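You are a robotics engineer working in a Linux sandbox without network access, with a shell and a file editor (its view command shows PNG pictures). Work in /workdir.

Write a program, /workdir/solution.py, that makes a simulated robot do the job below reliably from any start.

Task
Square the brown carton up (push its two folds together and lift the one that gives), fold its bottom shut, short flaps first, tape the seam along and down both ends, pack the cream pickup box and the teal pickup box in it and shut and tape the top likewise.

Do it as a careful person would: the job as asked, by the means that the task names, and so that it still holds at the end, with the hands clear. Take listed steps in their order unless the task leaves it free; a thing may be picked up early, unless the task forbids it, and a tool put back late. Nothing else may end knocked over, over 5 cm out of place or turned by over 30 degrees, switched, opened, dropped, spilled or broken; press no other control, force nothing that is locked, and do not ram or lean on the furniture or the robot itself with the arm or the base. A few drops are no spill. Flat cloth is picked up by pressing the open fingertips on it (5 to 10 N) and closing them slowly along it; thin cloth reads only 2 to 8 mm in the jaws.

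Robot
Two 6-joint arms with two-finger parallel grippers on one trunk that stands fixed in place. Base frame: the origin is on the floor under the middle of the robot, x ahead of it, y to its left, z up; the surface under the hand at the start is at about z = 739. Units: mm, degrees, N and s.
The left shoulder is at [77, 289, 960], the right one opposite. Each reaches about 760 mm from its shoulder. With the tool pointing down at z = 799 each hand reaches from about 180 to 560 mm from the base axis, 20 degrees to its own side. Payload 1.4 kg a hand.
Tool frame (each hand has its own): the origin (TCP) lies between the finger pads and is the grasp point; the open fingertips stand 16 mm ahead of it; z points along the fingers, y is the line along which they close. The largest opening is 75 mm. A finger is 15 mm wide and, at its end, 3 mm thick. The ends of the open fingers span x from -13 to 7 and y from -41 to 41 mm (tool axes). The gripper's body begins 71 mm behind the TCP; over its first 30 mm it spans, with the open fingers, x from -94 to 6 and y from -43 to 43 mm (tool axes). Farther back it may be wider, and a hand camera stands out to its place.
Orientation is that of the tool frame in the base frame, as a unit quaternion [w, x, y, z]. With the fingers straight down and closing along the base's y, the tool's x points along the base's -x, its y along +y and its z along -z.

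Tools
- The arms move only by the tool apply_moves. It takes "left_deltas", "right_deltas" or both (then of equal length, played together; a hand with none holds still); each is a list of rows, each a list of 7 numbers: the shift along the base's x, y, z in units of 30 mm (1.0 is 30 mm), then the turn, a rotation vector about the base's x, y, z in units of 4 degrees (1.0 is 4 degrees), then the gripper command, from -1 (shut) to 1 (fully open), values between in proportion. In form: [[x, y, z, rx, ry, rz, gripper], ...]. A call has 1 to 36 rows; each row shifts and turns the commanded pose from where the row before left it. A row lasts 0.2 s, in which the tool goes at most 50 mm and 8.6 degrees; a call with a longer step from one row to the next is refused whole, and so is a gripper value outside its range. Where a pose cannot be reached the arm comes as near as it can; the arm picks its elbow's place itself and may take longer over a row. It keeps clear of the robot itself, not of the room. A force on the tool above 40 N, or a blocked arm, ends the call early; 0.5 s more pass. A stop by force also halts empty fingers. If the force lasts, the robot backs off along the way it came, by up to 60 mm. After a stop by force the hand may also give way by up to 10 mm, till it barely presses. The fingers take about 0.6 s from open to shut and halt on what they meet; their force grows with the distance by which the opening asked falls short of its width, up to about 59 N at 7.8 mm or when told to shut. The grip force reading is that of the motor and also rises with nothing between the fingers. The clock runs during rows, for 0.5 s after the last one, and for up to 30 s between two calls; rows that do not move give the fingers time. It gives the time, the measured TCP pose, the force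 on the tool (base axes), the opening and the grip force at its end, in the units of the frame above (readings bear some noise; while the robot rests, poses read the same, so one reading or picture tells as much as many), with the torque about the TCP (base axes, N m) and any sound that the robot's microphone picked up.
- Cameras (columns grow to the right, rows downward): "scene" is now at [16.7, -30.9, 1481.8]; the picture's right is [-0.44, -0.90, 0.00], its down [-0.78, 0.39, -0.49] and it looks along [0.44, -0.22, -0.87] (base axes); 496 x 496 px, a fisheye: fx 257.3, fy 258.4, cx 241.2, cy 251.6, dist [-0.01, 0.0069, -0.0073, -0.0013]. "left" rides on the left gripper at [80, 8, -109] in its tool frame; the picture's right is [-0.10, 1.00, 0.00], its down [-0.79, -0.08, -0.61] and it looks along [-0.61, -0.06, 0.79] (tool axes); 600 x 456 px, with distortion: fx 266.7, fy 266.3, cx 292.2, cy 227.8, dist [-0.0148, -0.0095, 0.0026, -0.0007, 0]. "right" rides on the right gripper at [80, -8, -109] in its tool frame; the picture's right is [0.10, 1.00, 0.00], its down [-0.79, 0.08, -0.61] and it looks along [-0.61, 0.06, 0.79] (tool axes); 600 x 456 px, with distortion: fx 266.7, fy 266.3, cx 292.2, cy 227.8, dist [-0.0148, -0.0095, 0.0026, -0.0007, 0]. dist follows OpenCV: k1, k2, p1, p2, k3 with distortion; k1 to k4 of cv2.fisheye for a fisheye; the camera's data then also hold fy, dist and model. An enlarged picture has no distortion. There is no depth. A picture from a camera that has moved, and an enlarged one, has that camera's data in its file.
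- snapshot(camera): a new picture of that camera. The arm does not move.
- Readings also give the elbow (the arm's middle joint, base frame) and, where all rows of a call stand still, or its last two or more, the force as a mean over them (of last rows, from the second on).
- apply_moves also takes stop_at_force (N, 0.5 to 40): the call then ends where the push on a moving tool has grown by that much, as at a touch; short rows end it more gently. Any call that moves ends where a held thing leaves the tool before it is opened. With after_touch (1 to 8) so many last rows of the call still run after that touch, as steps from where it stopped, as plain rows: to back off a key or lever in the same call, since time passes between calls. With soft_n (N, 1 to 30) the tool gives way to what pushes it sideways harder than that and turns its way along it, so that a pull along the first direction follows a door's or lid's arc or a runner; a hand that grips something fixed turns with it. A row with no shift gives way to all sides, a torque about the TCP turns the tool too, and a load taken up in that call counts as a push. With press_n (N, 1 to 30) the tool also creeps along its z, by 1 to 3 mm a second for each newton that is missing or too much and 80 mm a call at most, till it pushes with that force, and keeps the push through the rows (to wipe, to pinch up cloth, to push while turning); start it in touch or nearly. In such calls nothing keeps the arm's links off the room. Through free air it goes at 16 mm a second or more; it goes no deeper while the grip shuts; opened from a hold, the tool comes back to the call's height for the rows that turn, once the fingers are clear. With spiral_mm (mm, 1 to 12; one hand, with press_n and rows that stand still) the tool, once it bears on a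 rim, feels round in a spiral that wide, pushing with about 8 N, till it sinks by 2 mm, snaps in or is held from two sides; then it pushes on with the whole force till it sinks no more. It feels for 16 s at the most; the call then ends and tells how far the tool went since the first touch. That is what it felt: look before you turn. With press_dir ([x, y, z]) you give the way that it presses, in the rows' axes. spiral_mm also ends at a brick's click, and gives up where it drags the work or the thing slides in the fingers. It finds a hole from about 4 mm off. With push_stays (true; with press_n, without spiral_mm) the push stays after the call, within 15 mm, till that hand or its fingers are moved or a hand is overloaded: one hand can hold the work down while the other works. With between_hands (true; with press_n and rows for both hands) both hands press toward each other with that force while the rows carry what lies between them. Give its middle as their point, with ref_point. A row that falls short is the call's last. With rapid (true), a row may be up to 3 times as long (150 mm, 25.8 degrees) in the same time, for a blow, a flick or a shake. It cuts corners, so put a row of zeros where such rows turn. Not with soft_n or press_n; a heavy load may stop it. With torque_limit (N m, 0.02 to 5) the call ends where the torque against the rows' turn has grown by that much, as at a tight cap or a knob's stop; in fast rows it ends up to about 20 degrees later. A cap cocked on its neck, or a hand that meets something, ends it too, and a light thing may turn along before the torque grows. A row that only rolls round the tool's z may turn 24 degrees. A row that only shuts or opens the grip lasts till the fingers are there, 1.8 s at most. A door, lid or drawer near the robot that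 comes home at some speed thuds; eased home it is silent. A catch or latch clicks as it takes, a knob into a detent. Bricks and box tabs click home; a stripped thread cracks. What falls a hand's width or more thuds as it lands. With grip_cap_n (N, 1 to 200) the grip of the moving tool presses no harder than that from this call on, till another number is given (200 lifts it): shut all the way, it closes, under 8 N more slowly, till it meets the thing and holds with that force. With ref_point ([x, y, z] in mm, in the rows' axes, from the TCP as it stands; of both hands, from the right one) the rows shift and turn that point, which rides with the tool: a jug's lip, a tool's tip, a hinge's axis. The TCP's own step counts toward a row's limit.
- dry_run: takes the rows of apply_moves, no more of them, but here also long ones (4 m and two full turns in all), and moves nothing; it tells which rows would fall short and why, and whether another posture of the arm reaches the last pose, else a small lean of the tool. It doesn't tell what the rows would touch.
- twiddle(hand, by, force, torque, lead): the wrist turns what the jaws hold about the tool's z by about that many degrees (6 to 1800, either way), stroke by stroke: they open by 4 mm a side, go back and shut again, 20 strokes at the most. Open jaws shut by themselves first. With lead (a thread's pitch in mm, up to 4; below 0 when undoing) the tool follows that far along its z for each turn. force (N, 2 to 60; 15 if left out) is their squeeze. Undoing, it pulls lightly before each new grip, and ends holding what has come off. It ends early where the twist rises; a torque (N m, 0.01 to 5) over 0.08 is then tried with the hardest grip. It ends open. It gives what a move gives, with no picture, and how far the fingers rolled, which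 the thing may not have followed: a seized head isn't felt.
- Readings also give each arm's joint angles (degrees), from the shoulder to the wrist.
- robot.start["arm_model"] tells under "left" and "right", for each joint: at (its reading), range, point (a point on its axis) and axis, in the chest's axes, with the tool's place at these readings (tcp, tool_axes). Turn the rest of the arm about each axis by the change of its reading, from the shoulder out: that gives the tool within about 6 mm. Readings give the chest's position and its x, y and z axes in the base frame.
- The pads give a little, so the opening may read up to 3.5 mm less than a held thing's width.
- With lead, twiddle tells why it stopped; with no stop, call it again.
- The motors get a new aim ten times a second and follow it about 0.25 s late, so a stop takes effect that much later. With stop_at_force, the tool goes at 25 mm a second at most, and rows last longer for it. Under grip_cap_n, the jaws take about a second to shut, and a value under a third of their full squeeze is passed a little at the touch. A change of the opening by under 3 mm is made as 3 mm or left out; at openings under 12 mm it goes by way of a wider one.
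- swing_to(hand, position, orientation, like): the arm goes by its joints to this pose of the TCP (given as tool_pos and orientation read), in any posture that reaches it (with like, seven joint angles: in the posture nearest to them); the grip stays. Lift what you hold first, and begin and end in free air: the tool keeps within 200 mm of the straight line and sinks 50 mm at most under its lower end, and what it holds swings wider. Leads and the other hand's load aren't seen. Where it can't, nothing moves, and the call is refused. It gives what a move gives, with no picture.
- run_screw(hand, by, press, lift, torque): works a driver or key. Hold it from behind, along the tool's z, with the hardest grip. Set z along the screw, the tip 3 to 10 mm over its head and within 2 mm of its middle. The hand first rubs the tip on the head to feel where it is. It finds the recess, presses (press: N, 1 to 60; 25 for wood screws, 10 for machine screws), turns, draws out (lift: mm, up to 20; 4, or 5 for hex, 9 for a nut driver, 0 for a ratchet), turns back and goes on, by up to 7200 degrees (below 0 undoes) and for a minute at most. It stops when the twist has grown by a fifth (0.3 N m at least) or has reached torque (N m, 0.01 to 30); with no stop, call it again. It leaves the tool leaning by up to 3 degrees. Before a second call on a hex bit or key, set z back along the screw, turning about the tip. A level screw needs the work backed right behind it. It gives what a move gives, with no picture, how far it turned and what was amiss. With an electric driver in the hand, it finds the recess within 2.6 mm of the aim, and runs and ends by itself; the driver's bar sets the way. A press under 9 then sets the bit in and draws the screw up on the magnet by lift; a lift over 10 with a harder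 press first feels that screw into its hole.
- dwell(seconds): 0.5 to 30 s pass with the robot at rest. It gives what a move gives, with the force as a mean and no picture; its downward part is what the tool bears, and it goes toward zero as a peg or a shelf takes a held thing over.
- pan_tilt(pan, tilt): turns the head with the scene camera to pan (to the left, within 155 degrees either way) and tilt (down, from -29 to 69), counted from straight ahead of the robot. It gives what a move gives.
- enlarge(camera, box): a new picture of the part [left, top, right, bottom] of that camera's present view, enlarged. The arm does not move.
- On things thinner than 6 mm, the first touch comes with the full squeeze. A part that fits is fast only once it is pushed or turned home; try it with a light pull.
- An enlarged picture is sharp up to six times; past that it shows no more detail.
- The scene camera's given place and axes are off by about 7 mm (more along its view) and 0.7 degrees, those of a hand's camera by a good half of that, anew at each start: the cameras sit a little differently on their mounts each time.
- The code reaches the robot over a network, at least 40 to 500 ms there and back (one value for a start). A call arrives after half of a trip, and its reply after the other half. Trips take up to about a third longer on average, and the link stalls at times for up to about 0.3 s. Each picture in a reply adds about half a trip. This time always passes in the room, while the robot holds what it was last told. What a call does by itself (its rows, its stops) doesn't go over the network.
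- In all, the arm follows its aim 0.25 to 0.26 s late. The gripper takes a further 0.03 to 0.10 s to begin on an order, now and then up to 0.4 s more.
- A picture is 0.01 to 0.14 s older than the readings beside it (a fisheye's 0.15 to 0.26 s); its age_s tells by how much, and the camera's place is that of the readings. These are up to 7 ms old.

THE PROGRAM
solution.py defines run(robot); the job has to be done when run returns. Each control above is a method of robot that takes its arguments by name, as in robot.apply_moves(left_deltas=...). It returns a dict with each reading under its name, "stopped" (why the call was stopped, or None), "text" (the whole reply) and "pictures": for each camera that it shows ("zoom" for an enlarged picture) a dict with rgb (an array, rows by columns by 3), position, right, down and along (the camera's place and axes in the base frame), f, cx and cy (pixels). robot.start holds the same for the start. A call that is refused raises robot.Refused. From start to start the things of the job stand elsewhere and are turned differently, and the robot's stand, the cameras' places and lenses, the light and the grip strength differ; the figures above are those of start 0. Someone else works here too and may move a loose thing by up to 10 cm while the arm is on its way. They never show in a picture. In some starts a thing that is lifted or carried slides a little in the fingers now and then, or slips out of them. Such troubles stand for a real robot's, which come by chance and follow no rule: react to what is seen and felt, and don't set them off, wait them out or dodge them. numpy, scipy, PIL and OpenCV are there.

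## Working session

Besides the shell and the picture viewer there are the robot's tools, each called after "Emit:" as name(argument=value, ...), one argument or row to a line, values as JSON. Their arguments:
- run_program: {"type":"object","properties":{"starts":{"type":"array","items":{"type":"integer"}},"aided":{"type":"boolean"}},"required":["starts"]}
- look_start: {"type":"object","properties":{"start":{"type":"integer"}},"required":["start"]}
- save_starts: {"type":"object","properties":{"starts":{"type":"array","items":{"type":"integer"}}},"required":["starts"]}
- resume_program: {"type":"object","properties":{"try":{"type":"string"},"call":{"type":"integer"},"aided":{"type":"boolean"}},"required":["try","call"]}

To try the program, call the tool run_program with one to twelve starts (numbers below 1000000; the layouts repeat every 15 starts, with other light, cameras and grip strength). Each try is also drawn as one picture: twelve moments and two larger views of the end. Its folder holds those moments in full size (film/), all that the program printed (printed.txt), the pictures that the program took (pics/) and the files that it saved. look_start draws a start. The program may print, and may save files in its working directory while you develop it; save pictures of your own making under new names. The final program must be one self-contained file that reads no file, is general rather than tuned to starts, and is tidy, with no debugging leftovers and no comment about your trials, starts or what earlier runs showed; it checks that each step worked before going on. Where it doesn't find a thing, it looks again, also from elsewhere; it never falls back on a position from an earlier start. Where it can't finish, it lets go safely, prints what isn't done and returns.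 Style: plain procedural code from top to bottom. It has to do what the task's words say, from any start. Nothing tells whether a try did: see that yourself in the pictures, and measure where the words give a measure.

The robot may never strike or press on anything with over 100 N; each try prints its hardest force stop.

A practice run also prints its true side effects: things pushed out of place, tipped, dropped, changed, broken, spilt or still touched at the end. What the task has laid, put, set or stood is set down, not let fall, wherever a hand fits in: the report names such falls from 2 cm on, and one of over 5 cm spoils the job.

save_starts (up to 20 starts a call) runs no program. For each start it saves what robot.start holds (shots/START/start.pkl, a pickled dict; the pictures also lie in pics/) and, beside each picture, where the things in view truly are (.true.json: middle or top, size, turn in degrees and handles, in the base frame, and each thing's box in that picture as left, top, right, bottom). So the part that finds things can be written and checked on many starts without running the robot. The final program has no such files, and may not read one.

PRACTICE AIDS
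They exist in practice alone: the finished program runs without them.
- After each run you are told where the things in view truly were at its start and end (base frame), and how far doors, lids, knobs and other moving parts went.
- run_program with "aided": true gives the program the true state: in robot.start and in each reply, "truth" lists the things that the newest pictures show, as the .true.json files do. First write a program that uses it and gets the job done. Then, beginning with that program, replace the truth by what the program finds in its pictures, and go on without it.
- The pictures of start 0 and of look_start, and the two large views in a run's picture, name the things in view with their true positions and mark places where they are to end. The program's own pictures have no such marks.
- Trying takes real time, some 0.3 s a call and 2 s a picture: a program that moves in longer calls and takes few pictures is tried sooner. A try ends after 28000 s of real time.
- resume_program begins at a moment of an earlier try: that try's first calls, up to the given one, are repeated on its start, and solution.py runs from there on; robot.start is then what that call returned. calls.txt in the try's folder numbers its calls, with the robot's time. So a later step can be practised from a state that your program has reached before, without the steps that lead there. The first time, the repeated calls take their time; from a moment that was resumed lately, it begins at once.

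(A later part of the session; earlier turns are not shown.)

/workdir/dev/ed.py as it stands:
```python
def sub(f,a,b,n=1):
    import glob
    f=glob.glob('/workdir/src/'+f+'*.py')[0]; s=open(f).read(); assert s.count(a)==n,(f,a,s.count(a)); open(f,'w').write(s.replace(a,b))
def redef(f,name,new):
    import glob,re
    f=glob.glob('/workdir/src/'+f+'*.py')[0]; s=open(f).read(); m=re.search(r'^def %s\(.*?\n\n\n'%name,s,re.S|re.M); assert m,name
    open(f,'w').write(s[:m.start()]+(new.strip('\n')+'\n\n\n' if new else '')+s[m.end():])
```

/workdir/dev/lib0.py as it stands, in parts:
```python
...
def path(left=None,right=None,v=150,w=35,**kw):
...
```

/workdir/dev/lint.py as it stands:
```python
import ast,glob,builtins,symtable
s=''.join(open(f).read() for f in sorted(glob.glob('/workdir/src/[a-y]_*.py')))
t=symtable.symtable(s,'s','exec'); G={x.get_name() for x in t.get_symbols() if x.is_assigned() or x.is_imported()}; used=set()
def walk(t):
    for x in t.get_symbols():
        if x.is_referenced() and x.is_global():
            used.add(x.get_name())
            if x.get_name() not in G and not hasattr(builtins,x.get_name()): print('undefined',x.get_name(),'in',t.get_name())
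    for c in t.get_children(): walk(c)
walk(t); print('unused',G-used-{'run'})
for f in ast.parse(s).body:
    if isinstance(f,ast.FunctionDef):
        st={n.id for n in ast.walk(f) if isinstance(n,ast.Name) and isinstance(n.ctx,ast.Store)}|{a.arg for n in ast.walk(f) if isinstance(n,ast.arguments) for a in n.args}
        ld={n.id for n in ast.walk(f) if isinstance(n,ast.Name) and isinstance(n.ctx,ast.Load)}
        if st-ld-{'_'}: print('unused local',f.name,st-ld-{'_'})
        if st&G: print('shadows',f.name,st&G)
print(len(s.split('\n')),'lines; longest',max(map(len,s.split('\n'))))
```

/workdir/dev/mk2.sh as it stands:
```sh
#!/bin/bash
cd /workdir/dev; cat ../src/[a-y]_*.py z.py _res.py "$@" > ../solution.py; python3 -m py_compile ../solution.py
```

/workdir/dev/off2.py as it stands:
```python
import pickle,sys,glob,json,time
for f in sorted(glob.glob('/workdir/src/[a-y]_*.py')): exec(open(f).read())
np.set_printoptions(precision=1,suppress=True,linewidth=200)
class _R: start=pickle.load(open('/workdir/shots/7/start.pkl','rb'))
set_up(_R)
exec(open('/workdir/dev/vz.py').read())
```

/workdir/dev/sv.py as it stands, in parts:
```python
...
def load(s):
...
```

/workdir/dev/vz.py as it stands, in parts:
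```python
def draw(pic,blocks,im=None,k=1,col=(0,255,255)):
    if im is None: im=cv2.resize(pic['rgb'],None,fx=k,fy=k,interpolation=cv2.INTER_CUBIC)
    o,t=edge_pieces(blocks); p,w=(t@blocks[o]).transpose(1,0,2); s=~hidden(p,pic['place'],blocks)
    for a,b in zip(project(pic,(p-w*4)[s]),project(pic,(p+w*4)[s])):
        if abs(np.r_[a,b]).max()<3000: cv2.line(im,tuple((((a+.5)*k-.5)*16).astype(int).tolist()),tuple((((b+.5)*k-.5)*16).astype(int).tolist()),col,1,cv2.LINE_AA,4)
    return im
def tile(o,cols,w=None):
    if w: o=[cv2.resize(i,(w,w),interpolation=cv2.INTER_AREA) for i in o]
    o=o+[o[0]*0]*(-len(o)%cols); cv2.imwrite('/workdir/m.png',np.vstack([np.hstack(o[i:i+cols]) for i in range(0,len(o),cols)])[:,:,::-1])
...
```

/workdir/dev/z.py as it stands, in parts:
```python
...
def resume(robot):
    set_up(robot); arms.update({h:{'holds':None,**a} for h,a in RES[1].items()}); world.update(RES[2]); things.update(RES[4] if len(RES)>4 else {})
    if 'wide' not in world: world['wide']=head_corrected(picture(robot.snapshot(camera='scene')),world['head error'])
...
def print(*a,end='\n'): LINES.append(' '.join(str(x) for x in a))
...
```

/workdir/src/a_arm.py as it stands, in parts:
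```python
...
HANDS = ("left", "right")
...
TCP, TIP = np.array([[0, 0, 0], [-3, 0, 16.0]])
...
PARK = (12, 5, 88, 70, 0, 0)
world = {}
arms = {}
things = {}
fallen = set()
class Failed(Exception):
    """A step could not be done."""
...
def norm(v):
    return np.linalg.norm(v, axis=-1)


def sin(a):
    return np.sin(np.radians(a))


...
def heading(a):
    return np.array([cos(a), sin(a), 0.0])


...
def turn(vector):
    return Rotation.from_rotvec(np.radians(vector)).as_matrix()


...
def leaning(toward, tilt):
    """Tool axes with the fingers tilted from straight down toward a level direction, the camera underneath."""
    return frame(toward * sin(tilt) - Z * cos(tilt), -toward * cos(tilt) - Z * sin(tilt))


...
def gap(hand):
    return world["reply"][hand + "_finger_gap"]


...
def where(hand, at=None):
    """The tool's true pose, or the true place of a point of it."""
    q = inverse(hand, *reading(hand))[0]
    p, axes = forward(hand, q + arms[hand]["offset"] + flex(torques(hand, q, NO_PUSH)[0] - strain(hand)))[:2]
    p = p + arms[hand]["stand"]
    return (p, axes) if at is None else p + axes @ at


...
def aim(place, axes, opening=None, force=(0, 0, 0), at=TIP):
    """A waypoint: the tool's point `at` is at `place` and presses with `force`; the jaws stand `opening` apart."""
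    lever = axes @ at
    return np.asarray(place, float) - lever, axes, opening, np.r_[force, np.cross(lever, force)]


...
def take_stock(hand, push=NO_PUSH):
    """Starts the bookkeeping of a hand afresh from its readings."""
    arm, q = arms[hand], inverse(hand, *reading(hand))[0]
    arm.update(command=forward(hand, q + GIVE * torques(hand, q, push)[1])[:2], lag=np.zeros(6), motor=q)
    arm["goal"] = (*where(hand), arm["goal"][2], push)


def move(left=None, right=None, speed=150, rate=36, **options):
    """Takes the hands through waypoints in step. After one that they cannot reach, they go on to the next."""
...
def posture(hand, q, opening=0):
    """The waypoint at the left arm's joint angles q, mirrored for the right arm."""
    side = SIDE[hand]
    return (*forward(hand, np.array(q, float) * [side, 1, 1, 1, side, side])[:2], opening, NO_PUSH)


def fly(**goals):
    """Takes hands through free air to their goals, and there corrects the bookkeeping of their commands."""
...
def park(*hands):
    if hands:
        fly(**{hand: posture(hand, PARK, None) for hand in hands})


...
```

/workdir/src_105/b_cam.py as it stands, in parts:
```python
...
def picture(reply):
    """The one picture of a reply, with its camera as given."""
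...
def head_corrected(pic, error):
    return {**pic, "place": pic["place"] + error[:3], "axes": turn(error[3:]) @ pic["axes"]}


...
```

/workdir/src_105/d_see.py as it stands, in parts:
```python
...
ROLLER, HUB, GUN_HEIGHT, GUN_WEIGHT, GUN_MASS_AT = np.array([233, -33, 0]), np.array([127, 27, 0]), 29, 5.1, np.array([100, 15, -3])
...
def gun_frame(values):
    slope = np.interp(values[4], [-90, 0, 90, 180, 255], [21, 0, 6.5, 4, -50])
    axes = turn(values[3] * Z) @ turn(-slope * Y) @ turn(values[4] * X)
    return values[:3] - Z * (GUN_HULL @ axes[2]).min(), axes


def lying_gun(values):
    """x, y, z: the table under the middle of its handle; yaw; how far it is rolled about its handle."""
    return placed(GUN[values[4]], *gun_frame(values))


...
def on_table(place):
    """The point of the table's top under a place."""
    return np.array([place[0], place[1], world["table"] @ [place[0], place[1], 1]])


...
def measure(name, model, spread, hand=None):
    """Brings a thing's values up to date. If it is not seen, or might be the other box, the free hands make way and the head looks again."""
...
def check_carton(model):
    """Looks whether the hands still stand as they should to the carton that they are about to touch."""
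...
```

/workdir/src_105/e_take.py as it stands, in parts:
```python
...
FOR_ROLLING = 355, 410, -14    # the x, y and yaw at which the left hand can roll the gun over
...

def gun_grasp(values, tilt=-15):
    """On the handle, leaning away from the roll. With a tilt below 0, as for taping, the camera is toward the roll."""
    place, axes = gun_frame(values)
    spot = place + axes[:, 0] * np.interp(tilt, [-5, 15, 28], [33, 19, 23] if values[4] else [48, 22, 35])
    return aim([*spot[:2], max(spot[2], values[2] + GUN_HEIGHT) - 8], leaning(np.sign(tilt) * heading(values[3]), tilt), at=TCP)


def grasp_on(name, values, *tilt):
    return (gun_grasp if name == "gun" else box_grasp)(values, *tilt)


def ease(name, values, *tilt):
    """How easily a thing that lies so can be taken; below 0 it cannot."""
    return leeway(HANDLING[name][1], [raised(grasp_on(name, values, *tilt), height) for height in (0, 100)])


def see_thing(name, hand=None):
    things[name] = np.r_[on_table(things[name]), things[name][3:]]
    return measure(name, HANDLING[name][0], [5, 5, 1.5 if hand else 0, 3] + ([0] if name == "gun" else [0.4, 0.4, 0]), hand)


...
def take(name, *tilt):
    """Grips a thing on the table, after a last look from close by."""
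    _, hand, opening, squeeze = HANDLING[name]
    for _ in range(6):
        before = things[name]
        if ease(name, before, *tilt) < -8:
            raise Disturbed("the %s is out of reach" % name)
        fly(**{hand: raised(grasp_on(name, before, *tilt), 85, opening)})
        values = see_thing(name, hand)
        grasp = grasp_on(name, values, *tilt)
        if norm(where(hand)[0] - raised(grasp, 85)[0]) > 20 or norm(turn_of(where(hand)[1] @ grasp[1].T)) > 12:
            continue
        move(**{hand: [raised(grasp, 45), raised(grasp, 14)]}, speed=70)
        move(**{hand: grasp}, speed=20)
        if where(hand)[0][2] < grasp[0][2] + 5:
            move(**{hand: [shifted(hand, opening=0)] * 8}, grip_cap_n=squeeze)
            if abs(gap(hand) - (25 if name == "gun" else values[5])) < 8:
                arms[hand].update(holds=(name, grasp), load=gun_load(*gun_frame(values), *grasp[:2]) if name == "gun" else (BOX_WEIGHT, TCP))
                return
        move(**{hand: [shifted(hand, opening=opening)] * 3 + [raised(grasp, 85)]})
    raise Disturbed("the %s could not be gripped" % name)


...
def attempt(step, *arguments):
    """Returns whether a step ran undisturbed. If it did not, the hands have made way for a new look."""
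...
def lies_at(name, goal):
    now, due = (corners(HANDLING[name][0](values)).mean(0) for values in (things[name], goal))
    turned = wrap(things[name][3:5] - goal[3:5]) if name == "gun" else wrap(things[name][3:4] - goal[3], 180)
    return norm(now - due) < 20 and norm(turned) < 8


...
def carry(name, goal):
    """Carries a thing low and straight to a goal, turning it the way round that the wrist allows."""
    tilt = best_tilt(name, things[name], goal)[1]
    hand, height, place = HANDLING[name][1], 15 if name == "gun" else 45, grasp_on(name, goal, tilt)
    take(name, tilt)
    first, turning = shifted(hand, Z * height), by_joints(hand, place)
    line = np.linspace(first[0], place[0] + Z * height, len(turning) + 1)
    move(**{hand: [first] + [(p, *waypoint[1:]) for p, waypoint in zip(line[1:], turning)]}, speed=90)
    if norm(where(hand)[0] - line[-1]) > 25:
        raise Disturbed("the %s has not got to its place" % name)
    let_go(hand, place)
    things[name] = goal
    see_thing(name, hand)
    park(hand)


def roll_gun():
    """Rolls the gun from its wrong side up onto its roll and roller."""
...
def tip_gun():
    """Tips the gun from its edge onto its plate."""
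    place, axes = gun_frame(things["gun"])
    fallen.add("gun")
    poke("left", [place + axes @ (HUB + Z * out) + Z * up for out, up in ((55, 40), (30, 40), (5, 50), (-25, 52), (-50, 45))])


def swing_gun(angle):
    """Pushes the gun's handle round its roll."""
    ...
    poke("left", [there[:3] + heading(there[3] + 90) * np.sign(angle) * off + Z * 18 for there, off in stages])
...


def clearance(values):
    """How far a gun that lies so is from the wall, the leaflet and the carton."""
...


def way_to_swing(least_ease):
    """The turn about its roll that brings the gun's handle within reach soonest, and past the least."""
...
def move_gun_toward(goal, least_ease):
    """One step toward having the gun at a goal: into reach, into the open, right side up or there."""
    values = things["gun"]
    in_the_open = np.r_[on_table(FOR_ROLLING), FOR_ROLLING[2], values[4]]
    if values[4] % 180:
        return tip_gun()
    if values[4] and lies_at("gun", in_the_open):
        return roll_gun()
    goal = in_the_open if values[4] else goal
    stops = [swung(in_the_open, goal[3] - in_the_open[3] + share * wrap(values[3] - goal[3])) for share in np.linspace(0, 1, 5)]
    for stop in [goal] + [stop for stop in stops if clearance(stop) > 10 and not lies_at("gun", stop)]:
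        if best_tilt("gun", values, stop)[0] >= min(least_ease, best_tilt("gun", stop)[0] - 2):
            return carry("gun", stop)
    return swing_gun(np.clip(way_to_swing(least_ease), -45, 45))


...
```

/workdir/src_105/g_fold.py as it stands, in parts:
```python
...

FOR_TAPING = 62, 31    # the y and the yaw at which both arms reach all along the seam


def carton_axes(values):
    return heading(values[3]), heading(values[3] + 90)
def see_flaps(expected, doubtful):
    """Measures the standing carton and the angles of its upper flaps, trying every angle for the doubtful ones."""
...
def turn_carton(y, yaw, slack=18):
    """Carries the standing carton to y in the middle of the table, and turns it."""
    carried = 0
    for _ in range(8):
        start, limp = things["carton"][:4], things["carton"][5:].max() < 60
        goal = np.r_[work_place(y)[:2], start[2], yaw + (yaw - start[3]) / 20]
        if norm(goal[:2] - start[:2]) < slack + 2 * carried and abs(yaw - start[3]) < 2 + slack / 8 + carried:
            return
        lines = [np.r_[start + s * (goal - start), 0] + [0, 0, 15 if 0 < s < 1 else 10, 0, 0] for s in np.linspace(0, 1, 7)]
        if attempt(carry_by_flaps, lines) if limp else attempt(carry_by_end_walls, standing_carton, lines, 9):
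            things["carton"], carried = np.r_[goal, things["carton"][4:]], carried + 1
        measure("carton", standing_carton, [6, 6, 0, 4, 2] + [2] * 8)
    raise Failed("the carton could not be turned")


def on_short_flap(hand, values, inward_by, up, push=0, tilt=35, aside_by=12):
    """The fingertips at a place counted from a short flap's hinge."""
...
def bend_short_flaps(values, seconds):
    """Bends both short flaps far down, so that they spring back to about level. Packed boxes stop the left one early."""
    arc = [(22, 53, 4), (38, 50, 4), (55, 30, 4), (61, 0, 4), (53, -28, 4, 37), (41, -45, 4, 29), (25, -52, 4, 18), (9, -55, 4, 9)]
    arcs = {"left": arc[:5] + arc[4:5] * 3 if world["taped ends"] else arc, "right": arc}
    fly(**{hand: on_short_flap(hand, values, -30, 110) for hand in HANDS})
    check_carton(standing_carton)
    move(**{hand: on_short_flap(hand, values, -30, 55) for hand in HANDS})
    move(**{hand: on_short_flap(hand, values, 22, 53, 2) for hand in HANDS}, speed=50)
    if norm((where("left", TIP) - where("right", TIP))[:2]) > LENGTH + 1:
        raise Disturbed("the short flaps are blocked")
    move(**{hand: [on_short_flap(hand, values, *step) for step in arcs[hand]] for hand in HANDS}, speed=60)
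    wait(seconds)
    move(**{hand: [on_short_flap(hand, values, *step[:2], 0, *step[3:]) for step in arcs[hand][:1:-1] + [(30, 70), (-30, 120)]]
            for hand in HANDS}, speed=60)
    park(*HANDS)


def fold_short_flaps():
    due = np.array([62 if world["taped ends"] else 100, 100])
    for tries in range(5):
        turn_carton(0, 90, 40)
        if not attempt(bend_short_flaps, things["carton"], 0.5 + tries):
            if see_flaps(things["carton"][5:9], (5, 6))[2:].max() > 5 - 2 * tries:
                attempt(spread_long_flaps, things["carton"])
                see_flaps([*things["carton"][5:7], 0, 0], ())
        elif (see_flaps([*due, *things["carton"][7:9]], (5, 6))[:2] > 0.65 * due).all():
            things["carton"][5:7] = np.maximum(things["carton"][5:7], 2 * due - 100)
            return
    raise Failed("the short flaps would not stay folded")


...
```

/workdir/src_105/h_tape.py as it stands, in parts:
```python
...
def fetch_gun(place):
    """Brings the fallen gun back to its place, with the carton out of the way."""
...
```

```bash
cd /workdir/dev && cat > e.py <<'EOF'
from ed import *
redef('e','gun_grasp','''
def gun_grasp(values, tilt=-15):
    """On the handle, leaning away from the roll. With a tilt below 0, as for taping, the camera is toward the roll.

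    If the gun stands on its edge by the wall, the hand also leans away from that.
    """
    (place, axes), (wall, out), along = gun_frame(values), world["wall"], heading(values[3])
    spot = place + axes[:, 0] * np.interp(tilt, [-5, 15, 28], [33, 19, 23] if values[4] else [48, 22, 35])
    lean = np.interp((wall - spot) @ out, [30, 120], [24, 0]) * (out @ np.cross(Z, along)) * abs(sin(values[4]))
    return aim([*spot[:2], max(spot[2], values[2] + GUN_HEIGHT) - 8], turn(lean * along) @ leaning(np.sign(tilt) * along, tilt), at=TCP)
''')
sub('e','''if abs(gap(hand) - (25 if name == "gun" else values[5])) < 8:''','''if 17 < gap(hand) < 39 if name == "gun" else abs(gap(hand) - values[5]) < 8:''')
sub('e','''    things[name] = goal
    see_thing(name, hand)
''','''    things[name] = goal
    if name == "gun" and goal[4] % 180:
        fallen.add(name)
    else:
        see_thing(name, hand)
''')
sub('e','''    if values[4] % 180:
        return tip_gun()
    if values[4] and lies_at("gun", in_the_open):
        return roll_gun()
''','''    if values[4] % 180 and (clearance(values) > 50 or norm((values - in_the_open)[:2]) < 50):
        return tip_gun()
    if values[4] and lies_at("gun", in_the_open):
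        return roll_gun()
''')
sub('e','''    return swing_gun(np.clip(way_to_swing(least_ease), -45, 45))''','''    return tip_gun() if values[4] % 180 and least_ease < 1 else swing_gun(np.clip(way_to_swing(least_ease), -45, 45))''')
EOF
python3 e.py; cat > t.py <<'EOF'
exec(open('/workdir/dev/off2.py').read())
L=pickle.load(open('/workdir/runs/109_start111/log2.pkl','rb'))
l=[l for l in L if l[2].get('taped ends')==0 and len(l[4].get('carton',[]))>5][-1]
print(l[0]); arms.update(l[1]); world.update(l[2]); things.update(l[4]); world['reply']=l[3]
print(world['wall'],things['gun'],world["gun's place"],things['carton'])
j=json.load(open('/workdir/runs/108_start111/pics/315_zoom.json')); print(j)
import inspect
print(open('/workdir/src/b_cam.py').read()[:3800])
EOF
python3 t.py
```

```text
614.3
(array([425.5, 708.4, 744.1]), array([-0.,  1.,  0.])) [310.1 529.7 744.9 -31.3   0. ] [307.9 514.7 744.   -8.    0. ] [379.9  47.5 860.9  31.9  90.5  88.5  91.1  84.5  82.   -0.   -0.6   1.3   0.9]
{'position': [22.2, 0.1, 1480.1], 'right': [0.0013, -1.0, 0.0], 'down': [-0.8824, -0.0011, -0.4705], 'along': [0.4705, 0.0006, -0.8824], 'f': 456.9, 'cx': 675.4, 'cy': 275.4, 'age_s': 0.183}
# ---------------------------------------------------------------- cameras

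def picture(reply):
    """The one picture of a reply, with its camera as given."""
    given = next(iter(reply["pictures"].values()))
    u, _, v = np.linalg.svd(np.column_stack([given["right"], given["down"], given["along"]]))
    return {"rgb": np.ascontiguousarray(given["rgb"]), "place": np.array(given["position"], float), "axes": u @ v,
            "focal": np.array([given["f"], given.get("fy", given["f"])]), "middle": np.array([given["cx"], given["cy"]]),
            "model": given.get("model"), "dist": given.get("dist"), "arms": arm_blocks()}


def project(pic, points):
    local = (points - pic["place"]) @ pic["axes"]
    x, y, z = local[..., 0], local[..., 1], local[..., 2]
    if pic["model"] == "fisheye":
        r = np.hypot(x, y) + 1e-9
        angle = np.arctan2(r, z)
        scale = angle * np.polyval([*pic["dist"][::-1], 1], angle ** 2) / r
        x, y = x * scale, y * scale
    else:
        x, y = x / np.maximum(z, 1e-3), y / np.maximum(z, 1e-3)
        if pic["model"] == "radial":
            k1, k2, p1, p2, k3 = pic["dist"]
            r2 = np.minimum(x * x + y * y, 3)
            scale = np.polyval([k3, k2, k1, 1], r2)
            x, y = x * scale + 2 * p1 * x * y + p2 * (r2 + 2 * x * x), y * scale + p1 * (r2 + 2 * y * y) + 2 * p2 * x * y
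    return np.stack([x, y], -1) * pic["focal"] + pic["middle"]


def sample(image, pixels):
    pixels = pixels.astype(np.float32)
    return cv2.remap(image, pixels[..., 0], pixels[..., 1], cv2.INTER_LINEAR)


def sheet(corner, across, down, width, height):
    """A grid of points on a plane."""
    return corner + np.arange(width)[None, :, None] * across + np.arange(height)[:, None, None] * down


def head_corrected(pic, error):
    return {**pic, "place": pic["place"] + error[:3], "axes": turn(error[3:]) @ pic["axes"]}


def hand_corrected(pic, arm):
    """A hand's picture with its camera put where it truly was."""
    hand, q = pic["hand"], pic["joints"]
    (p0, axes0), (p1, axes1) = forward(hand, q)[:2], forward(hand, q + arm["offset"] + pic["flex"])[:2]
    return {**pic, "place": p1 + arm["stand"] + axes1 @ (axes0.T @ (pic["place"] - p0) + arm["mount"][:3]),
            "axes": axes1 @ turn(arm["mount"][3:]) @ axes0.T @ pic["axes"]}


def look(at, radius):
    """An enlarged picture from the head of what lies within a radius of a place."""
    wide = world["wide"]
    half = np.degrees(np.arctan(radius / norm(at - wide["place"]))) * np.radians(wide["focal"][0])
    middle = np.clip(project(wide, np.array(at, float)), half, wide["rgb"].shape[0] - half - 1)
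    box = np.r_[middle - half, middle + half].astype(int).tolist()
    return head_corrected(picture(world["robot"].enlarge(camera="scene", box=box)), world["head error"])


def look_from(hand):
    """A picture from a hand, with its camera as read."""
    q = inverse(hand, *reading(hand))[0]
    bent = flex(torques(hand, q, NO_PUSH)[0] - strain(hand)) - [0.16 * arms[hand]["lag"][0] / STICTION[0], 0, 0, 0, 0, 0]
    return {**picture(world["robot"].snapshot(camera=hand)), "hand": hand, "joints": q, "flex": bent}


# ---------------------------------------------------------------- calibration

def features(pic, plane):
    """Upright SIFT features of a picture laid on a plane: their places on it, their pixels and their descriptors."""
    pixels = project(pic, sheet(*plane))
    grey = cv2.cvtColor(pic["rgb"], cv2.COLOR_RGB2GRAY)
    free = np.full(grey.shape, 255, np.uint8)
    if "hand" in pic:
        cv2.fillPoly(free, [np.array([(290, 180), (390, 320), (470, 330), (470, 456), (110, 456), (110, 330), (190, 320)])], 0)
    flat, sift = sample(grey, pixels), cv2.SIFT_create(contrastThreshold=0.02)
    found = sift.detect(flat, cv2.erode(sa
```

```bash
cd /workdir/dev && cat > t.py <<'EOF'
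exec(open('/workdir/dev/off2.py').read())
L=pickle.load(open('/workdir/runs/109_start111/log2.pkl','rb'))
def parked(l):
    arms.update(l[1]); world.update(l[2]); things.update(l[4]); world['reply']=l[3]
    return all(norm(where(h)[0]-posture(h,PARK)[0])<15 for h in HANDS)
l=[l for l in L if l[2].get('taped ends')==0 and len(l[4].get('carton',[]))>5 and parked(l)][-1]; parked(l); print(l[0],gap('left'),gap('right'))
def load(n):
    j=json.load(open('/workdir/runs/108_start111/pics/%d_zoom.json'%n)); j['rgb']=cv2.imread('/workdir/runs/108_start111/pics/%d_zoom.png'%n)[:,:,::-1]
    return head_corrected(picture({'pictures':{'z':j}}),world['head error'])
cur=[307]
def look(at,radius): return load(cur[0] if radius<400 else 309)
things['carton']=np.r_[379,-21,things['carton'][2:]]; print(measure('carton',standing_carton,[6,6,0,4,2]+[2]*8))
cur=[315]; fallen.add('gun'); place=things['gun']
v=see_thing('gun'); print(v,clearance(v))
o=np.r_[on_table(FOR_ROLLING), FOR_ROLLING[2], v[4]]
for t in (-15,-5,15,28,40): print(t,ease('gun',v,t),ease('gun',o,t),gun_grasp(v,t)[1][:,2]*100)
tile([draw(load(315),lying_gun(v),k=2)[300:750,100:550]],1)
things['gun']=world["gun's place"]; l[2].pop('seen',0)
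open('_res.py','w').write('RES=pickle.loads(%r)\n'%pickle.dumps((l[0],l[1],l[2],l[3],dict(things))))
EOF
python3 t.py
```

```text
614.3 0.0 0.0
[374.2 -20.5 860.9  32.7  90.3  88.2  90.7  83.6  82.2   0.2  -0.5   0.5   0.7]Traceback (most recent call last):
  File "/workdir/dev/t.py", line 14, in <module>
    v=see_thing('gun'); print(v,clearance(v))
  File "<string>", line 40, in see_thing
  File "<string>", line 248, in measure
  File "<string>", line 317, in park
  File "<string>", line 306, in fly
  File "<string>", line 281, in move
  File "<string>", line 222, in send
AttributeError: type object '_R' has no attribute 'apply_moves'
```

View /workdir/m.png

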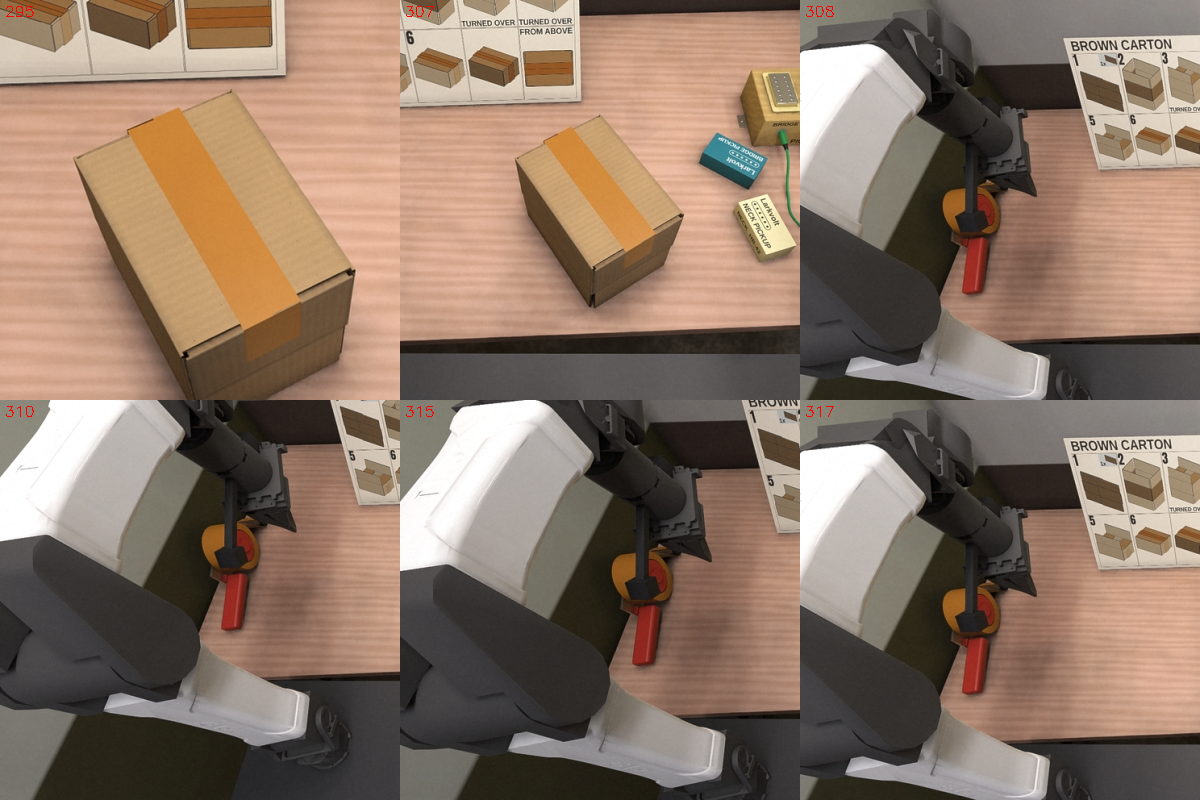

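```bash
cd /workdir/dev && sed -i 's/^cur=\[315\]/park=lambda *h:None\n_s=sight\ndef sight(*a):\n    r=_s(*a); print("  fit",r[0],round(r[1],2),round(redness(r[0],r[2]),2)); return r\ncur=[315]/' t.py && python3 t.py 2>&1 | tail -32; cat ../src/c_fit.py | sed -n '/^def refine/,/^def search/p'; grep -n "^PARK" ../src/*.py
```

```text
614.3 0.0 0.0
[374.2 -20.5 860.9  32.7  90.3  88.2  90.7  83.6  82.2   0.2  -0.5   0.5   0.7]
  fit [338.  597.  744.   10.4   0. ] 0.27 0.28
  fit [ 429.1  640.2  744.  -149.9  -90. ] 0.31 0.51
  fit [ 542.9  721.5  744.  -153.1    0. ] 0.27 0.34
  fit [352.9 634.7 744.   10.   90. ] 0.33 0.7
  fit [343.6 638.4 744.   24.5 180. ] 0.21 0.69
  fit [405.2 559.  744.   59.2 270. ] 0.24 0.31
  fit [338.  597.  744.   10.4   0. ] 0.27 0.28
  fit [ 429.1  640.2  744.  -149.9  -90. ] 0.31 0.51
  fit [ 542.9  721.5  744.  -153.1    0. ] 0.27 0.34
  fit [352.9 634.7 744.   10.   90. ] 0.33 0.7
  fit [343.6 638.4 744.   24.5 180. ] 0.21 0.69
  fit [405.2 559.  744.   59.2 270. ] 0.24 0.31
[352.9 634.7 744.   10.   90. ] 8.79824260501796
-15 -20.423088991359208 -22.263016394924676 [ 21.4  27.7 -93.7]
-5 -23.75969390804218 -24.848087408221147 [  4.4  25.4 -96.6]
15 11.133552974721603 28.449410046980518 [ 21.6  26.8 -93.9]
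28 12.918662527722894 24.262862540874778 [ 42.6  28.8 -85.8]
40 14.194385462428556 21.1491987090412 [ 60.2  29.  -74.4]
def refine(model, values, spread, pics, slacks=(10, 5, 2, 0)):
    """The values near the given ones that fit best, and the share of the model's edges that the pictures bear out."""
    values, spread, dice = np.array(values, float), np.array(spread, float), np.random.default_rng(0)
    drift, width = np.zeros(len(values)), np.eye(len(values))
    for slack in np.repeat(slacks, 4):
        trials = dice.multivariate_normal(np.zeros(len(values)), width, 1000) * np.resize([1, 1, 0.5, 2.5], (1000, 1))
        evidence, count = ratings(model, values + drift * spread, trials * spread, pics, slack)
        best = trials[np.argsort(0.15 * norm((drift + trials)[:, spread > 0]) ** 2 - evidence)[:30]]
        drift, width = drift + best.mean(0), 0.3 * width + 0.7 * best.T @ best / len(best)
    return values + drift * spread, evidence.max() / count


def search(model, values, reach, yaws, pics, step=6, merit=lambda values, pic: 1):
../src/a_arm.py:25:PARK = (12, 5, 88, 70, 0, 0)
```

View /workdir/m.png

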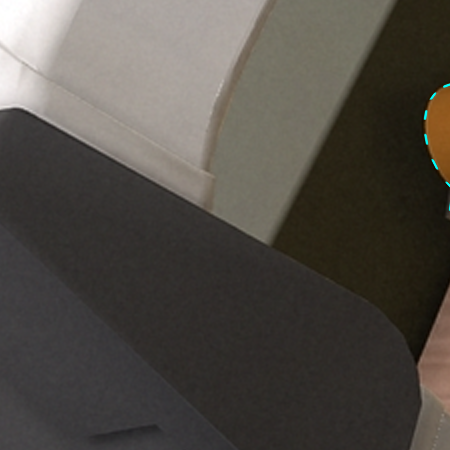

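```bash
cd /workdir/dev && cat > e.py <<'EOF'
from ed import *
sub('g','''FOR_TAPING = 62, 31    # the y and the yaw at which both arms reach all along the seam
''','''FOR_TAPING = 62, 31    # the y and the yaw at which both arms reach all along the seam
# The fingertips' way round a short flap's hinge. A step is: inward, up, the push, the fingers' tilt.
SHORT_ARC = [(22, 53, 4), (38, 50, 4), (55, 30, 4), (61, 0, 4), (53, -28, 4, 37), (41, -45, 4, 29), (25, -52, 4, 18), (9, -55, 4, 9)]
''')
sub('g','''    arc = [(22, 53, 4), (38, 50, 4), (55, 30, 4), (61, 0, 4), (53, -28, 4, 37), (41, -45, 4, 29), (25, -52, 4, 18), (9, -55, 4, 9)]
    arcs = {"left": arc[:5] + arc[4:5] * 3 if world["taped ends"] else arc, "right": arc}
''','''    arcs = {"left": SHORT_ARC[:5] + SHORT_ARC[4:5] * 3 if world["taped ends"] else SHORT_ARC, "right": SHORT_ARC}
''')
sub('g','''start, limp = things["carton"][:4], things["carton"][5:].max() < 60''','''start, limp = things["carton"][:4], things["carton"][5:].max() < 60 and things["carton"][5:7].min() < 25''')
redef('g','fold_short_flaps','''
def bend_one_short_flap(values):
    """Bends the short flap that has stayed behind, while the other hand backs up the opposite wall."""
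    bending = [(-30, 110), (-30, 55), (-10, 55), *SHORT_ARC[:5], (61, 0), (55, 30), (30, 70), (-30, 120)]
    backing = [(-30, 110), (-30, -12), *[(-5, -12)] * 8, (-30, -12), (-30, 120)]
    ways = (bending, backing) if values[5] < values[6] else (backing, bending)
    paths = {hand: [on_short_flap(hand, values, *step, aside_by=0) for step in way] for hand, way in zip(HANDS, ways)}
    fly(**{hand: path[0] for hand, path in paths.items()})
    check_carton(standing_carton)
    move(**paths, speed=60)
    park(*HANDS)


def fold_short_flaps():
    due = np.array([62 if world["taped ends"] else 100, 100])
    for tries in range(6):
        turn_carton(0, 90, 40)
        bent = attempt(bend_short_flaps, things["carton"], 0.5 + tries)
        flaps = see_flaps([*(due if bent else things["carton"][5:7]), *things["carton"][7:9]], (5, 6))
        if bent and (flaps[:2] > 0.65 * due).all():
            things["carton"][5:7] = np.maximum(flaps[:2], 2 * due - 100)
            return
        turn_carton(0, 90, 40)
        if flaps[2:].max() > 5 - 3 * tries:
            attempt(spread_long_flaps, things["carton"])
            see_flaps([*flaps[:2], 0, 0], ())
        if flaps[:2].min() < min(45, flaps[:2].max() - 15):
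            attempt(bend_one_short_flap, things["carton"])
            see_flaps(things["carton"][5:9], (5, 6))
    raise Failed("the short flaps would not stay folded")
''')
EOF
python3 e.py; python3 lint.py; cat > f24.py <<'EOF'
def main(robot):
    resume(robot)
    for h in HANDS: take_stock(h)
    fallen.add('gun'); things['gun']=things['gun']+[30,60,0,0,0]
    fetch_gun(world["gun's place"]); print('gun',things['gun'])
EOF
./mk2.sh f24.py
```

```text
unused set()
shadows frame {'x'}
shadows inverse {'x'}
shadows reading {'x', 'y'}
shadows project {'x', 'y'}
shadows calibrate {'y'}
shadows edge_maps {'x', 'y'}
unused local search {'pic'}
shadows arm_blocks {'x', 'y'}
shadows work_place {'y'}
shadows turn_carton {'y'}
1985 lines; longest 166
```

Emit:
resume_program(
  try="108_start111",
  call=267,
  aided=true,
)

```text
start 111: the program ran to its end; ended at 1098 s after 278 calls; force stops 13, the hardest at 44 N; side effects: none; picture: runs/110_start111/film.png
truly, at the start (base frame, mm): brown carton middle [410.0, 173.0, 750.0], turned -76.0 degrees; cream pickup box middle [389.0, -229.0, 766.0], turned -162.0 degrees; brown carton inside top [372.0, 163.0, 822.0], turned -76.0 degrees; teal pickup box middle [500.0, -225.0, 766.0], turned 55.0 degrees; brown carton left bottom flap middle [328.0, 184.0, 756.0], turned to 0.0 degrees (shut 90.0, open 0.0); brown carton left wall middle [403.0, 202.0, 756.0], turned to 2.0 degrees (shut 90.0, open 0.0); brown carton front bottom flap middle [331.0, 153.0, 750.0], turned to 0.0 degrees (shut 90.0, open 0.0); brown carton left top flap middle [478.0, 220.0, 756.0], turned to 0.0 degrees (shut 90.0, open 0.0); brown carton front top flap middle [489.0, 192.0, 750.0], turned to 0.0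 degrees (shut 90.0, open 0.0); brown carton back bottom flap middle [364.0, 17.0, 759.0], turned to 0.0 degrees (shut 90.0, open 0.0); brown carton back wall middle [443.0, 37.0, 759.0], turned to 178.0 degrees (shut 90.0, open 0.0); brown carton right bottom flap middle [375.0, -11.0, 753.0], turned to -0.0 degrees (shut 90.0, open 0.0); brown carton right wall middle [450.0, 7.0, 753.0], turned to 2.0 degrees (shut 90.0, open 0.0); brown carton back top flap middle [522.0, 56.0, 759.0], turned to 0.0 degrees (shut 90.0, open 0.0); brown carton right top flap middle [525.0, 26.0, 753.0], turned to -0.0 degrees (shut 90.0, open 0.0); yellow jack plug middle [558.0, -413.0, 790.0], turned -88.0 degrees
truly, at the end (base frame, mm): brown carton middle [340.0, 40.0, 865.0], turned -147.0 degrees; cream pickup box middle [390.0, -299.0, 766.0], turned -162.0 degrees; brown carton inside top [379.0, -21.0, 904.0], turned -147.0 degrees; teal pickup box middle [523.0, -267.0, 766.0], turned 55.0 degrees; green jack plug middle [556.0, -353.0, 790.0], turned -88.0 degrees; yellow jack plug middle [558.0, -413.0, 790.0], turned -88.0 degrees; red jack plug middle [561.0, -473.0, 790.0], turned -88.0 degrees; brown carton back wall middle [419.0, -81.0, 865.0], turned to 89.6 degrees (shut 90.0, open 0.0); brown carton back bottom flap middle [400.0, -51.0, 910.0], turned to 90.2 degrees (shut 90.0, open 0.0); brown carton right bottom flap middle [323.0, -56.0, 903.0], turned to 96.3 degrees (shut 90.0, open 0.0); brown carton right wall middle [294.0, -75.0, 865.0], turned to 90.4 degrees (shut 90.0, open 0.0); brown carton front bottom flap middle [360.0, 10.0, 910.0], turned to 90.7 degrees (shut 90.0, open 0.0); brown carton back top flap middle [419.0, -81.0, 784.0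], turned to 0.1 degrees (shut 90.0, open 0.0); brown carton right top flap middle [294.0, -75.0, 787.0], turned to -0.0 degrees (shut 90.0, open 0.0); brown carton front top flap middle [341.0, 39.0, 784.0], turned to 1.3 degrees (shut 90.0, open 0.0); red tape gun middle [484.0, 676.0, 794.0], turned 8.0 degrees
truly, parts that move: brown carton left bottom flap turns from 90 (shut) to 0 (open) degrees: 0 at the start, 0 to 168.7 on the way, 94.9 at the end; brown carton left wall turns from 90 (shut) to 0 (open) degrees: 2 at the start, 2 to 135 on the way, 90.4 at the end; brown carton front bottom flap turns from 90 (shut) to 0 (open) degrees: 0 at the start, 0 to 90.7 on the way, 90.7 at the end; brown carton left top flap turns from 90 (shut) to 0 (open) degrees: 0 at the start, 0 to 0 on the way, 0 at the end; brown carton front top flap turns from 90 (shut) to 0 (open) degrees: 0 at the start, -1.6 to 2.2 on the way, 1.3 at the end; brown carton back bottom flap turns from 90 (shut) to 0 (open) degrees: 0 at the start, -1.2 to 90.4 on the way, 90.2 at the end; brown carton back wall turns from 90 (shut) to 0 (open) degrees: 178 at the start, 45 to 178 on the way, 89.6 at the end; brown carton right bottom flap turns from 90 (shut) to 0 (open) degrees: -0 at the start, -0 to 168.3 on the way, 96.3 at the end
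FAILED the gun could not be put in its place
```

```bash
cd /workdir && head -50 runs/110_start111/lines.txt | cut -c1-220; grep '!!' runs/110_start111/lines.txt | cut -c1-150 | tail -6; cat dev/m3.py
```

```text
t533 #0 lying_gun 338 598 744 10 0 0.26 T 10 90 z794
t533 #2 lying_gun 430 640 744 -150 -90 0.30 T 10 90 z794
t533 #3 lying_gun 562 591 744 145 0 0.26 T 10 90 z794
t533 #4 lying_gun 355 639 744 10 90 0.32 T 10 90 z794
t533 #5 lying_gun 350 634 744 27 180 0.23 T 10 90 z794
t533 #6 lying_gun 421 550 744 52 270 0.29 T 10 90 z794
t552 #7 lying_gun 340 598 744 10 0 0.28 T 10 90 z794
t552 #9 lying_gun 428 640 744 -150 -90 0.32 T 10 90 z794
t552 #10 lying_gun 564 720 744 204 0 0.24 T 10 90 z794
t552 #11 lying_gun 354 635 744 10 90 0.35 T 10 90 z794
t552 #12 lying_gun 324 620 744 23 180 0.23 T 10 90 z794
t552 #13 lying_gun 421 549 744 52 270 0.31 T 10 90 z794
> t552 carry gun
t573 #14 lying_gun 351 625 740 17 90 0.31 T 10 90 z794
t573 #16 lying_gun 366 532 745 39 90 0.23 T 10 90 z794
t581 #17 lying_gun 354 635 743 10 90 0.36 T 10 90 z794
t581 #19 lying_gun 353 634 745 10 90 0.37 T 10 90 z794
t589 #20 lying_gun 352 623 740 18 90 0.31 T 10 90 z794
t589 #22 lying_gun 359 516 746 44 90 0.23 T 10 90 z794
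t596 #23 lying_gun 354 636 743 10 90 0.36 T 10 90 z794
t596 #25 lying_gun 354 636 743 10 90 0.36 T 10 90 z794
t604 #26 lying_gun 357 634 744 10 90 0.36 T 10 90 z794
t604 #28 lying_gun 358 516 746 44 90 0.23 T 10 90 z794
t616 #29 lying_gun 359 626 741 18 90 0.31 T 10 90 z794
t616 #31 lying_gun 365 519 745 44 90 0.25 T 10 90 z794
t625 #32 lying_gun 361 637 745 11 90 0.31 T 10 90 z794
t625 #34 lying_gun 362 640 743 11 90 0.33 T 10 90 z794
t632 #35 lying_gun 365 620 744 20 90 0.33 T 10 90 z794
t632 #37 lying_gun 368 518 743 46 90 0.26 T 10 90 z794
t640 #38 lying_gun 360 638 743 10 90 0.36 T 10 90 z794
t640 #40 lying_gun 360 638 743 10 90 0.37 T 10 90 z794
t648 #41 lying_gun 364 635 744 10 90 0.36 T 10 90 z794
t648 #43 lying_gun 459 640 747 -162 90 0.25 T 10 90 z794
!!! back_out t658 the gun could not be gripped
t664 #44 lying_gun 359 637 744 10 90 0.34 T 10 90 z794
t664 #46 lying_gun 356 636 744 9 90 0.33 T 10 90 z794
> t664 carry gun
t672 #47 lying_gun 358 628 739 17 90 0.33 T 10 90 z794
t672 #49 lying_gun 365 521 744 44 90 0.26 T 10 90 z794
t680 #50 lying_gun 360 639 742 10 90 0.34 T 10 90 z794
t680 #52 lying_gun 359 637 744 10 90 0.34 T 10 90 z794
t687 #53 lying_gun 363 627 738 17 90 0.32 T 10 90 z794
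t687 #55 lying_gun 368 521 746 45 90 0.24 T 10 90 z794
t695 #56 lying_gun 360 638 743 10 90 0.35 T 10 90 z794
t695 #58 lying_gun 360 639 743 10 90 0.35 T 10 90 z794
t703 #59 lying_gun 362 625 739 18 90 0.29 T 10 90 z794
t703 #61 lying_gun 367 520 745 45 90 0.25 T 10 90 z794
t710 #62 lying_gun 360 638 743 10 90 0.34 T 10 90 z794
t710 #64 lying_gun 361 640 743 9 90 0.32 T 10 90 z794
t718 #65 lying_gun 360 636 742 10 90 0.34 T 10 90 z794
  !! t1043 stopped in row 4 (left hand): the force on the tool passed its limit at 44 N (the readings are from after the stop); the commanded pose is 
!!! back_out t1043 an arm stopped in row 4 (left hand): the force on the tool p
  !! t1058 stopped in row 5 (left hand): the force on the tool passed its limit at 43 N (the readings are from after the stop); the commanded pose is 
!!! back_out t1058 an arm stopped in row 5 (left hand): the force on the tool p
  !! t1081 stopped in row 5 (left hand): the force on the tool passed its limit at 42 N (the readings are from after the stop); the commanded pose is 
!!! back_out t1081 an arm stopped in row 5 (left hand): the force on the tool p
exec(open('/workdir/dev/off2.py').read())
P=pics_of(sys.argv[1]); cols,w=int(sys.argv[2]),int(sys.argv[3]); o=[]
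for i in map(int,sys.argv[4:]):
    p=P[i]; im=p['rgb'].copy(); f=p.get('fit') or (P[i+1].get('fit') if p['by'] in HANDS and i+1<len(P) else None)
    if f: draw(p,f[2],im)
    cv2.putText(im,'%d t%.0f %s'%(i%len(P),p['time'],p['by']),(3,18),0,.7,(255,255,0),2); o.append(im)
tile(o,cols,w)
```

```bash
cd /workdir/dev && grep '^>\|!!' ../runs/110_start111/lines.txt | cut -c1-110 | head -24; python3 m3.py 110_start111 3 400 14 17 26 32 41 44; cat fs.py
```

```text
> t552 carry gun
!!! back_out t658 the gun could not be gripped
> t664 carry gun
!!! back_out t753 the gun could not be gripped
> t767 carry gun
!!! back_out t845 the gun could not be gripped
> t851 swing_gun 
> t851 poke left
  !! t860 stopped in row 10 (left hand): the force on the tool passed its limit at 40 N (the readings are from
!!! back_out t860 an arm stopped in row 10 (left hand): the force on the tool 
> t866 swing_gun 
> t866 poke left
  !! t875 stopped in row 3 (left hand): the force on the tool passed its limit at 41 N (the readings are from 
!!! back_out t875 an arm stopped in row 3 (left hand): the force on the tool p
!!! reach (1, 'left', 4, array([43., 41., 37., 87.,  5., 77.])) [('back_out', 2072), ('back_out', 980)]
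> t882 swing_gun 
> t882 poke left
  !! t891 stopped in row 4 (left hand): the force on the tool passed its limit at 42 N (the readings are from 
!!! back_out t891 an arm stopped in row 4 (left hand): the force on the tool p
!!! reach (1, 'left', 4, array([42., 41., 36., 87.,  7., 77.])) [('back_out', 2072), ('back_out', 980)]
> t898 swing_gun 
> t898 poke left
  !! t907 stopped in row 3 (left hand): the force on the tool passed its limit at 41 N (the readings are from 
!!! back_out t907 an arm stopped in row 3 (left hand): the force on the tool p
exec(open('off2.py').read())
# fs.py RUN t0 t1 [hand]
d='../runs/'+sys.argv[1]; L=pickle.load(open(d+'/log2.pkl','rb')); h=(sys.argv+['left'])[4]; last=None
for t,a,w,rep,th in L:
    if float(sys.argv[2])<=t<=float(sys.argv[3]) and t!=last:
        last=t; arms.update(a); world.update(w); world['reply']=rep; things.update(th)
        print('t%.0f'%t,'tip',where(h,TIP).round(),'off',(where(h)[0]-a[h]['goal'][0]).round(),'q',inverse(h,*reading(h))[0].round(),'F',np.round(rep[h+'_force']),'gap %.0f'%gap(h),'STOP' if rep['stopped'] else '')
print('wall',world['wall'][0].round(),world['wall'][1].round(2),'gun',things['gun'].round())
```

View /workdir/m.png

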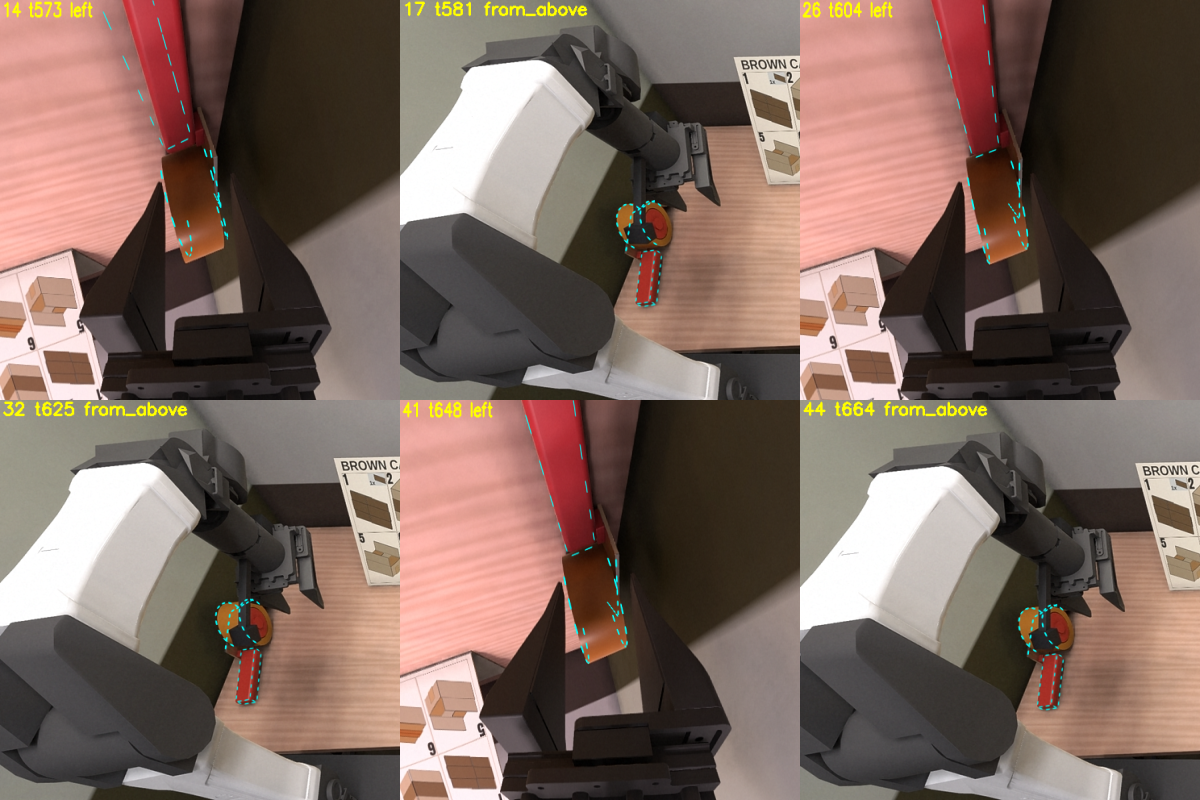

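```bash
cd /workdir/dev && python3 fs.py 110_start111 603 616; python3 fs.py 110_start111 648 656;  python3 fs.py 110_start111 851 892
```

```text
t604 tip [383. 640. 836.] off [-4. -4. -1.] q [ 47.  28. 103.  17.  -8.  37.] F [ 1. -1.  1.] gap 52 
t612 tip [393. 646. 772.] off [4. 3. 6.] q [ 46.  37. 105.   4.  -8.  37.] F [-0.  1.  1.] gap 52 
t613 tip [391. 644. 759.] off [2. 1. 7.] q [ 46.  39. 106.   2.  -8.  37.] F [-3. -1.  4.] gap 52 
t615 tip [395. 644. 837.] off [ 6.  1. -0.] q [ 46.  30. 100.  18.  -9.  37.] F [ 0. -1. -1.] gap 52 
wall [425. 708. 744.] [-0.  1.  0.] gun [357. 634. 744.  10.  90.]
t655 tip [400. 641. 767.] off [ 3. -3.  0.] q [ 45.  38. 105.   4.  -8.  37.] F [ 0. -0.  1.] gap 52 
t656 tip [399. 641. 759.] off [ 3. -3.  6.] q [ 45.  39. 105.   3.  -8.  37.] F [-3. -1.  4.] gap 52 
wall [425. 708. 744.] [-0.  1.  0.] gun [364. 635. 744.  10.  90.]
t851 tip [ 378.  368. 1016.] off [-1. -0.  3.] q [13.  4. 88. 69. -1. -0.] F [ 0. -0. -1.] gap 52 
t864 tip [ 391.  660. 1046.] off [ 3. -2.  1.] q [43. 37. 38. 82. -1. 79.] F [-3. -4. -3.] gap 0 
t866 tip [ 379.  364. 1015.] off [-0. -4.  2.] q [12.  4. 89. 69. -2. -0.] F [1. 0. 2.] gap 0 
t874 tip [390. 673. 863.] off [  1. -32.  12.] q [44. 37. 81. 42.  1. 80.] F [  2. -21.   4.] gap 0 
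t879 tip [ 381.  666. 1028.] off [12.  2.  2.] q [43. 40. 38. 84.  2. 79.] F [-3. -3. -3.] gap 0 
t882 tip [ 391.  370. 1012.] off [11.  2. -1.] q [12.  5. 89. 66. -1.  2.] F [2. 1. 1.] gap 0 
t890 tip [393. 672. 864.] off [  2. -33.  12.] q [43. 38. 79. 44.  2. 80.] F [  2. -20.   3.] gap 0 
wall [425. 708. 744.] [-0.  1.  0.] gun [395. 670. 744.   6.  90.]
```

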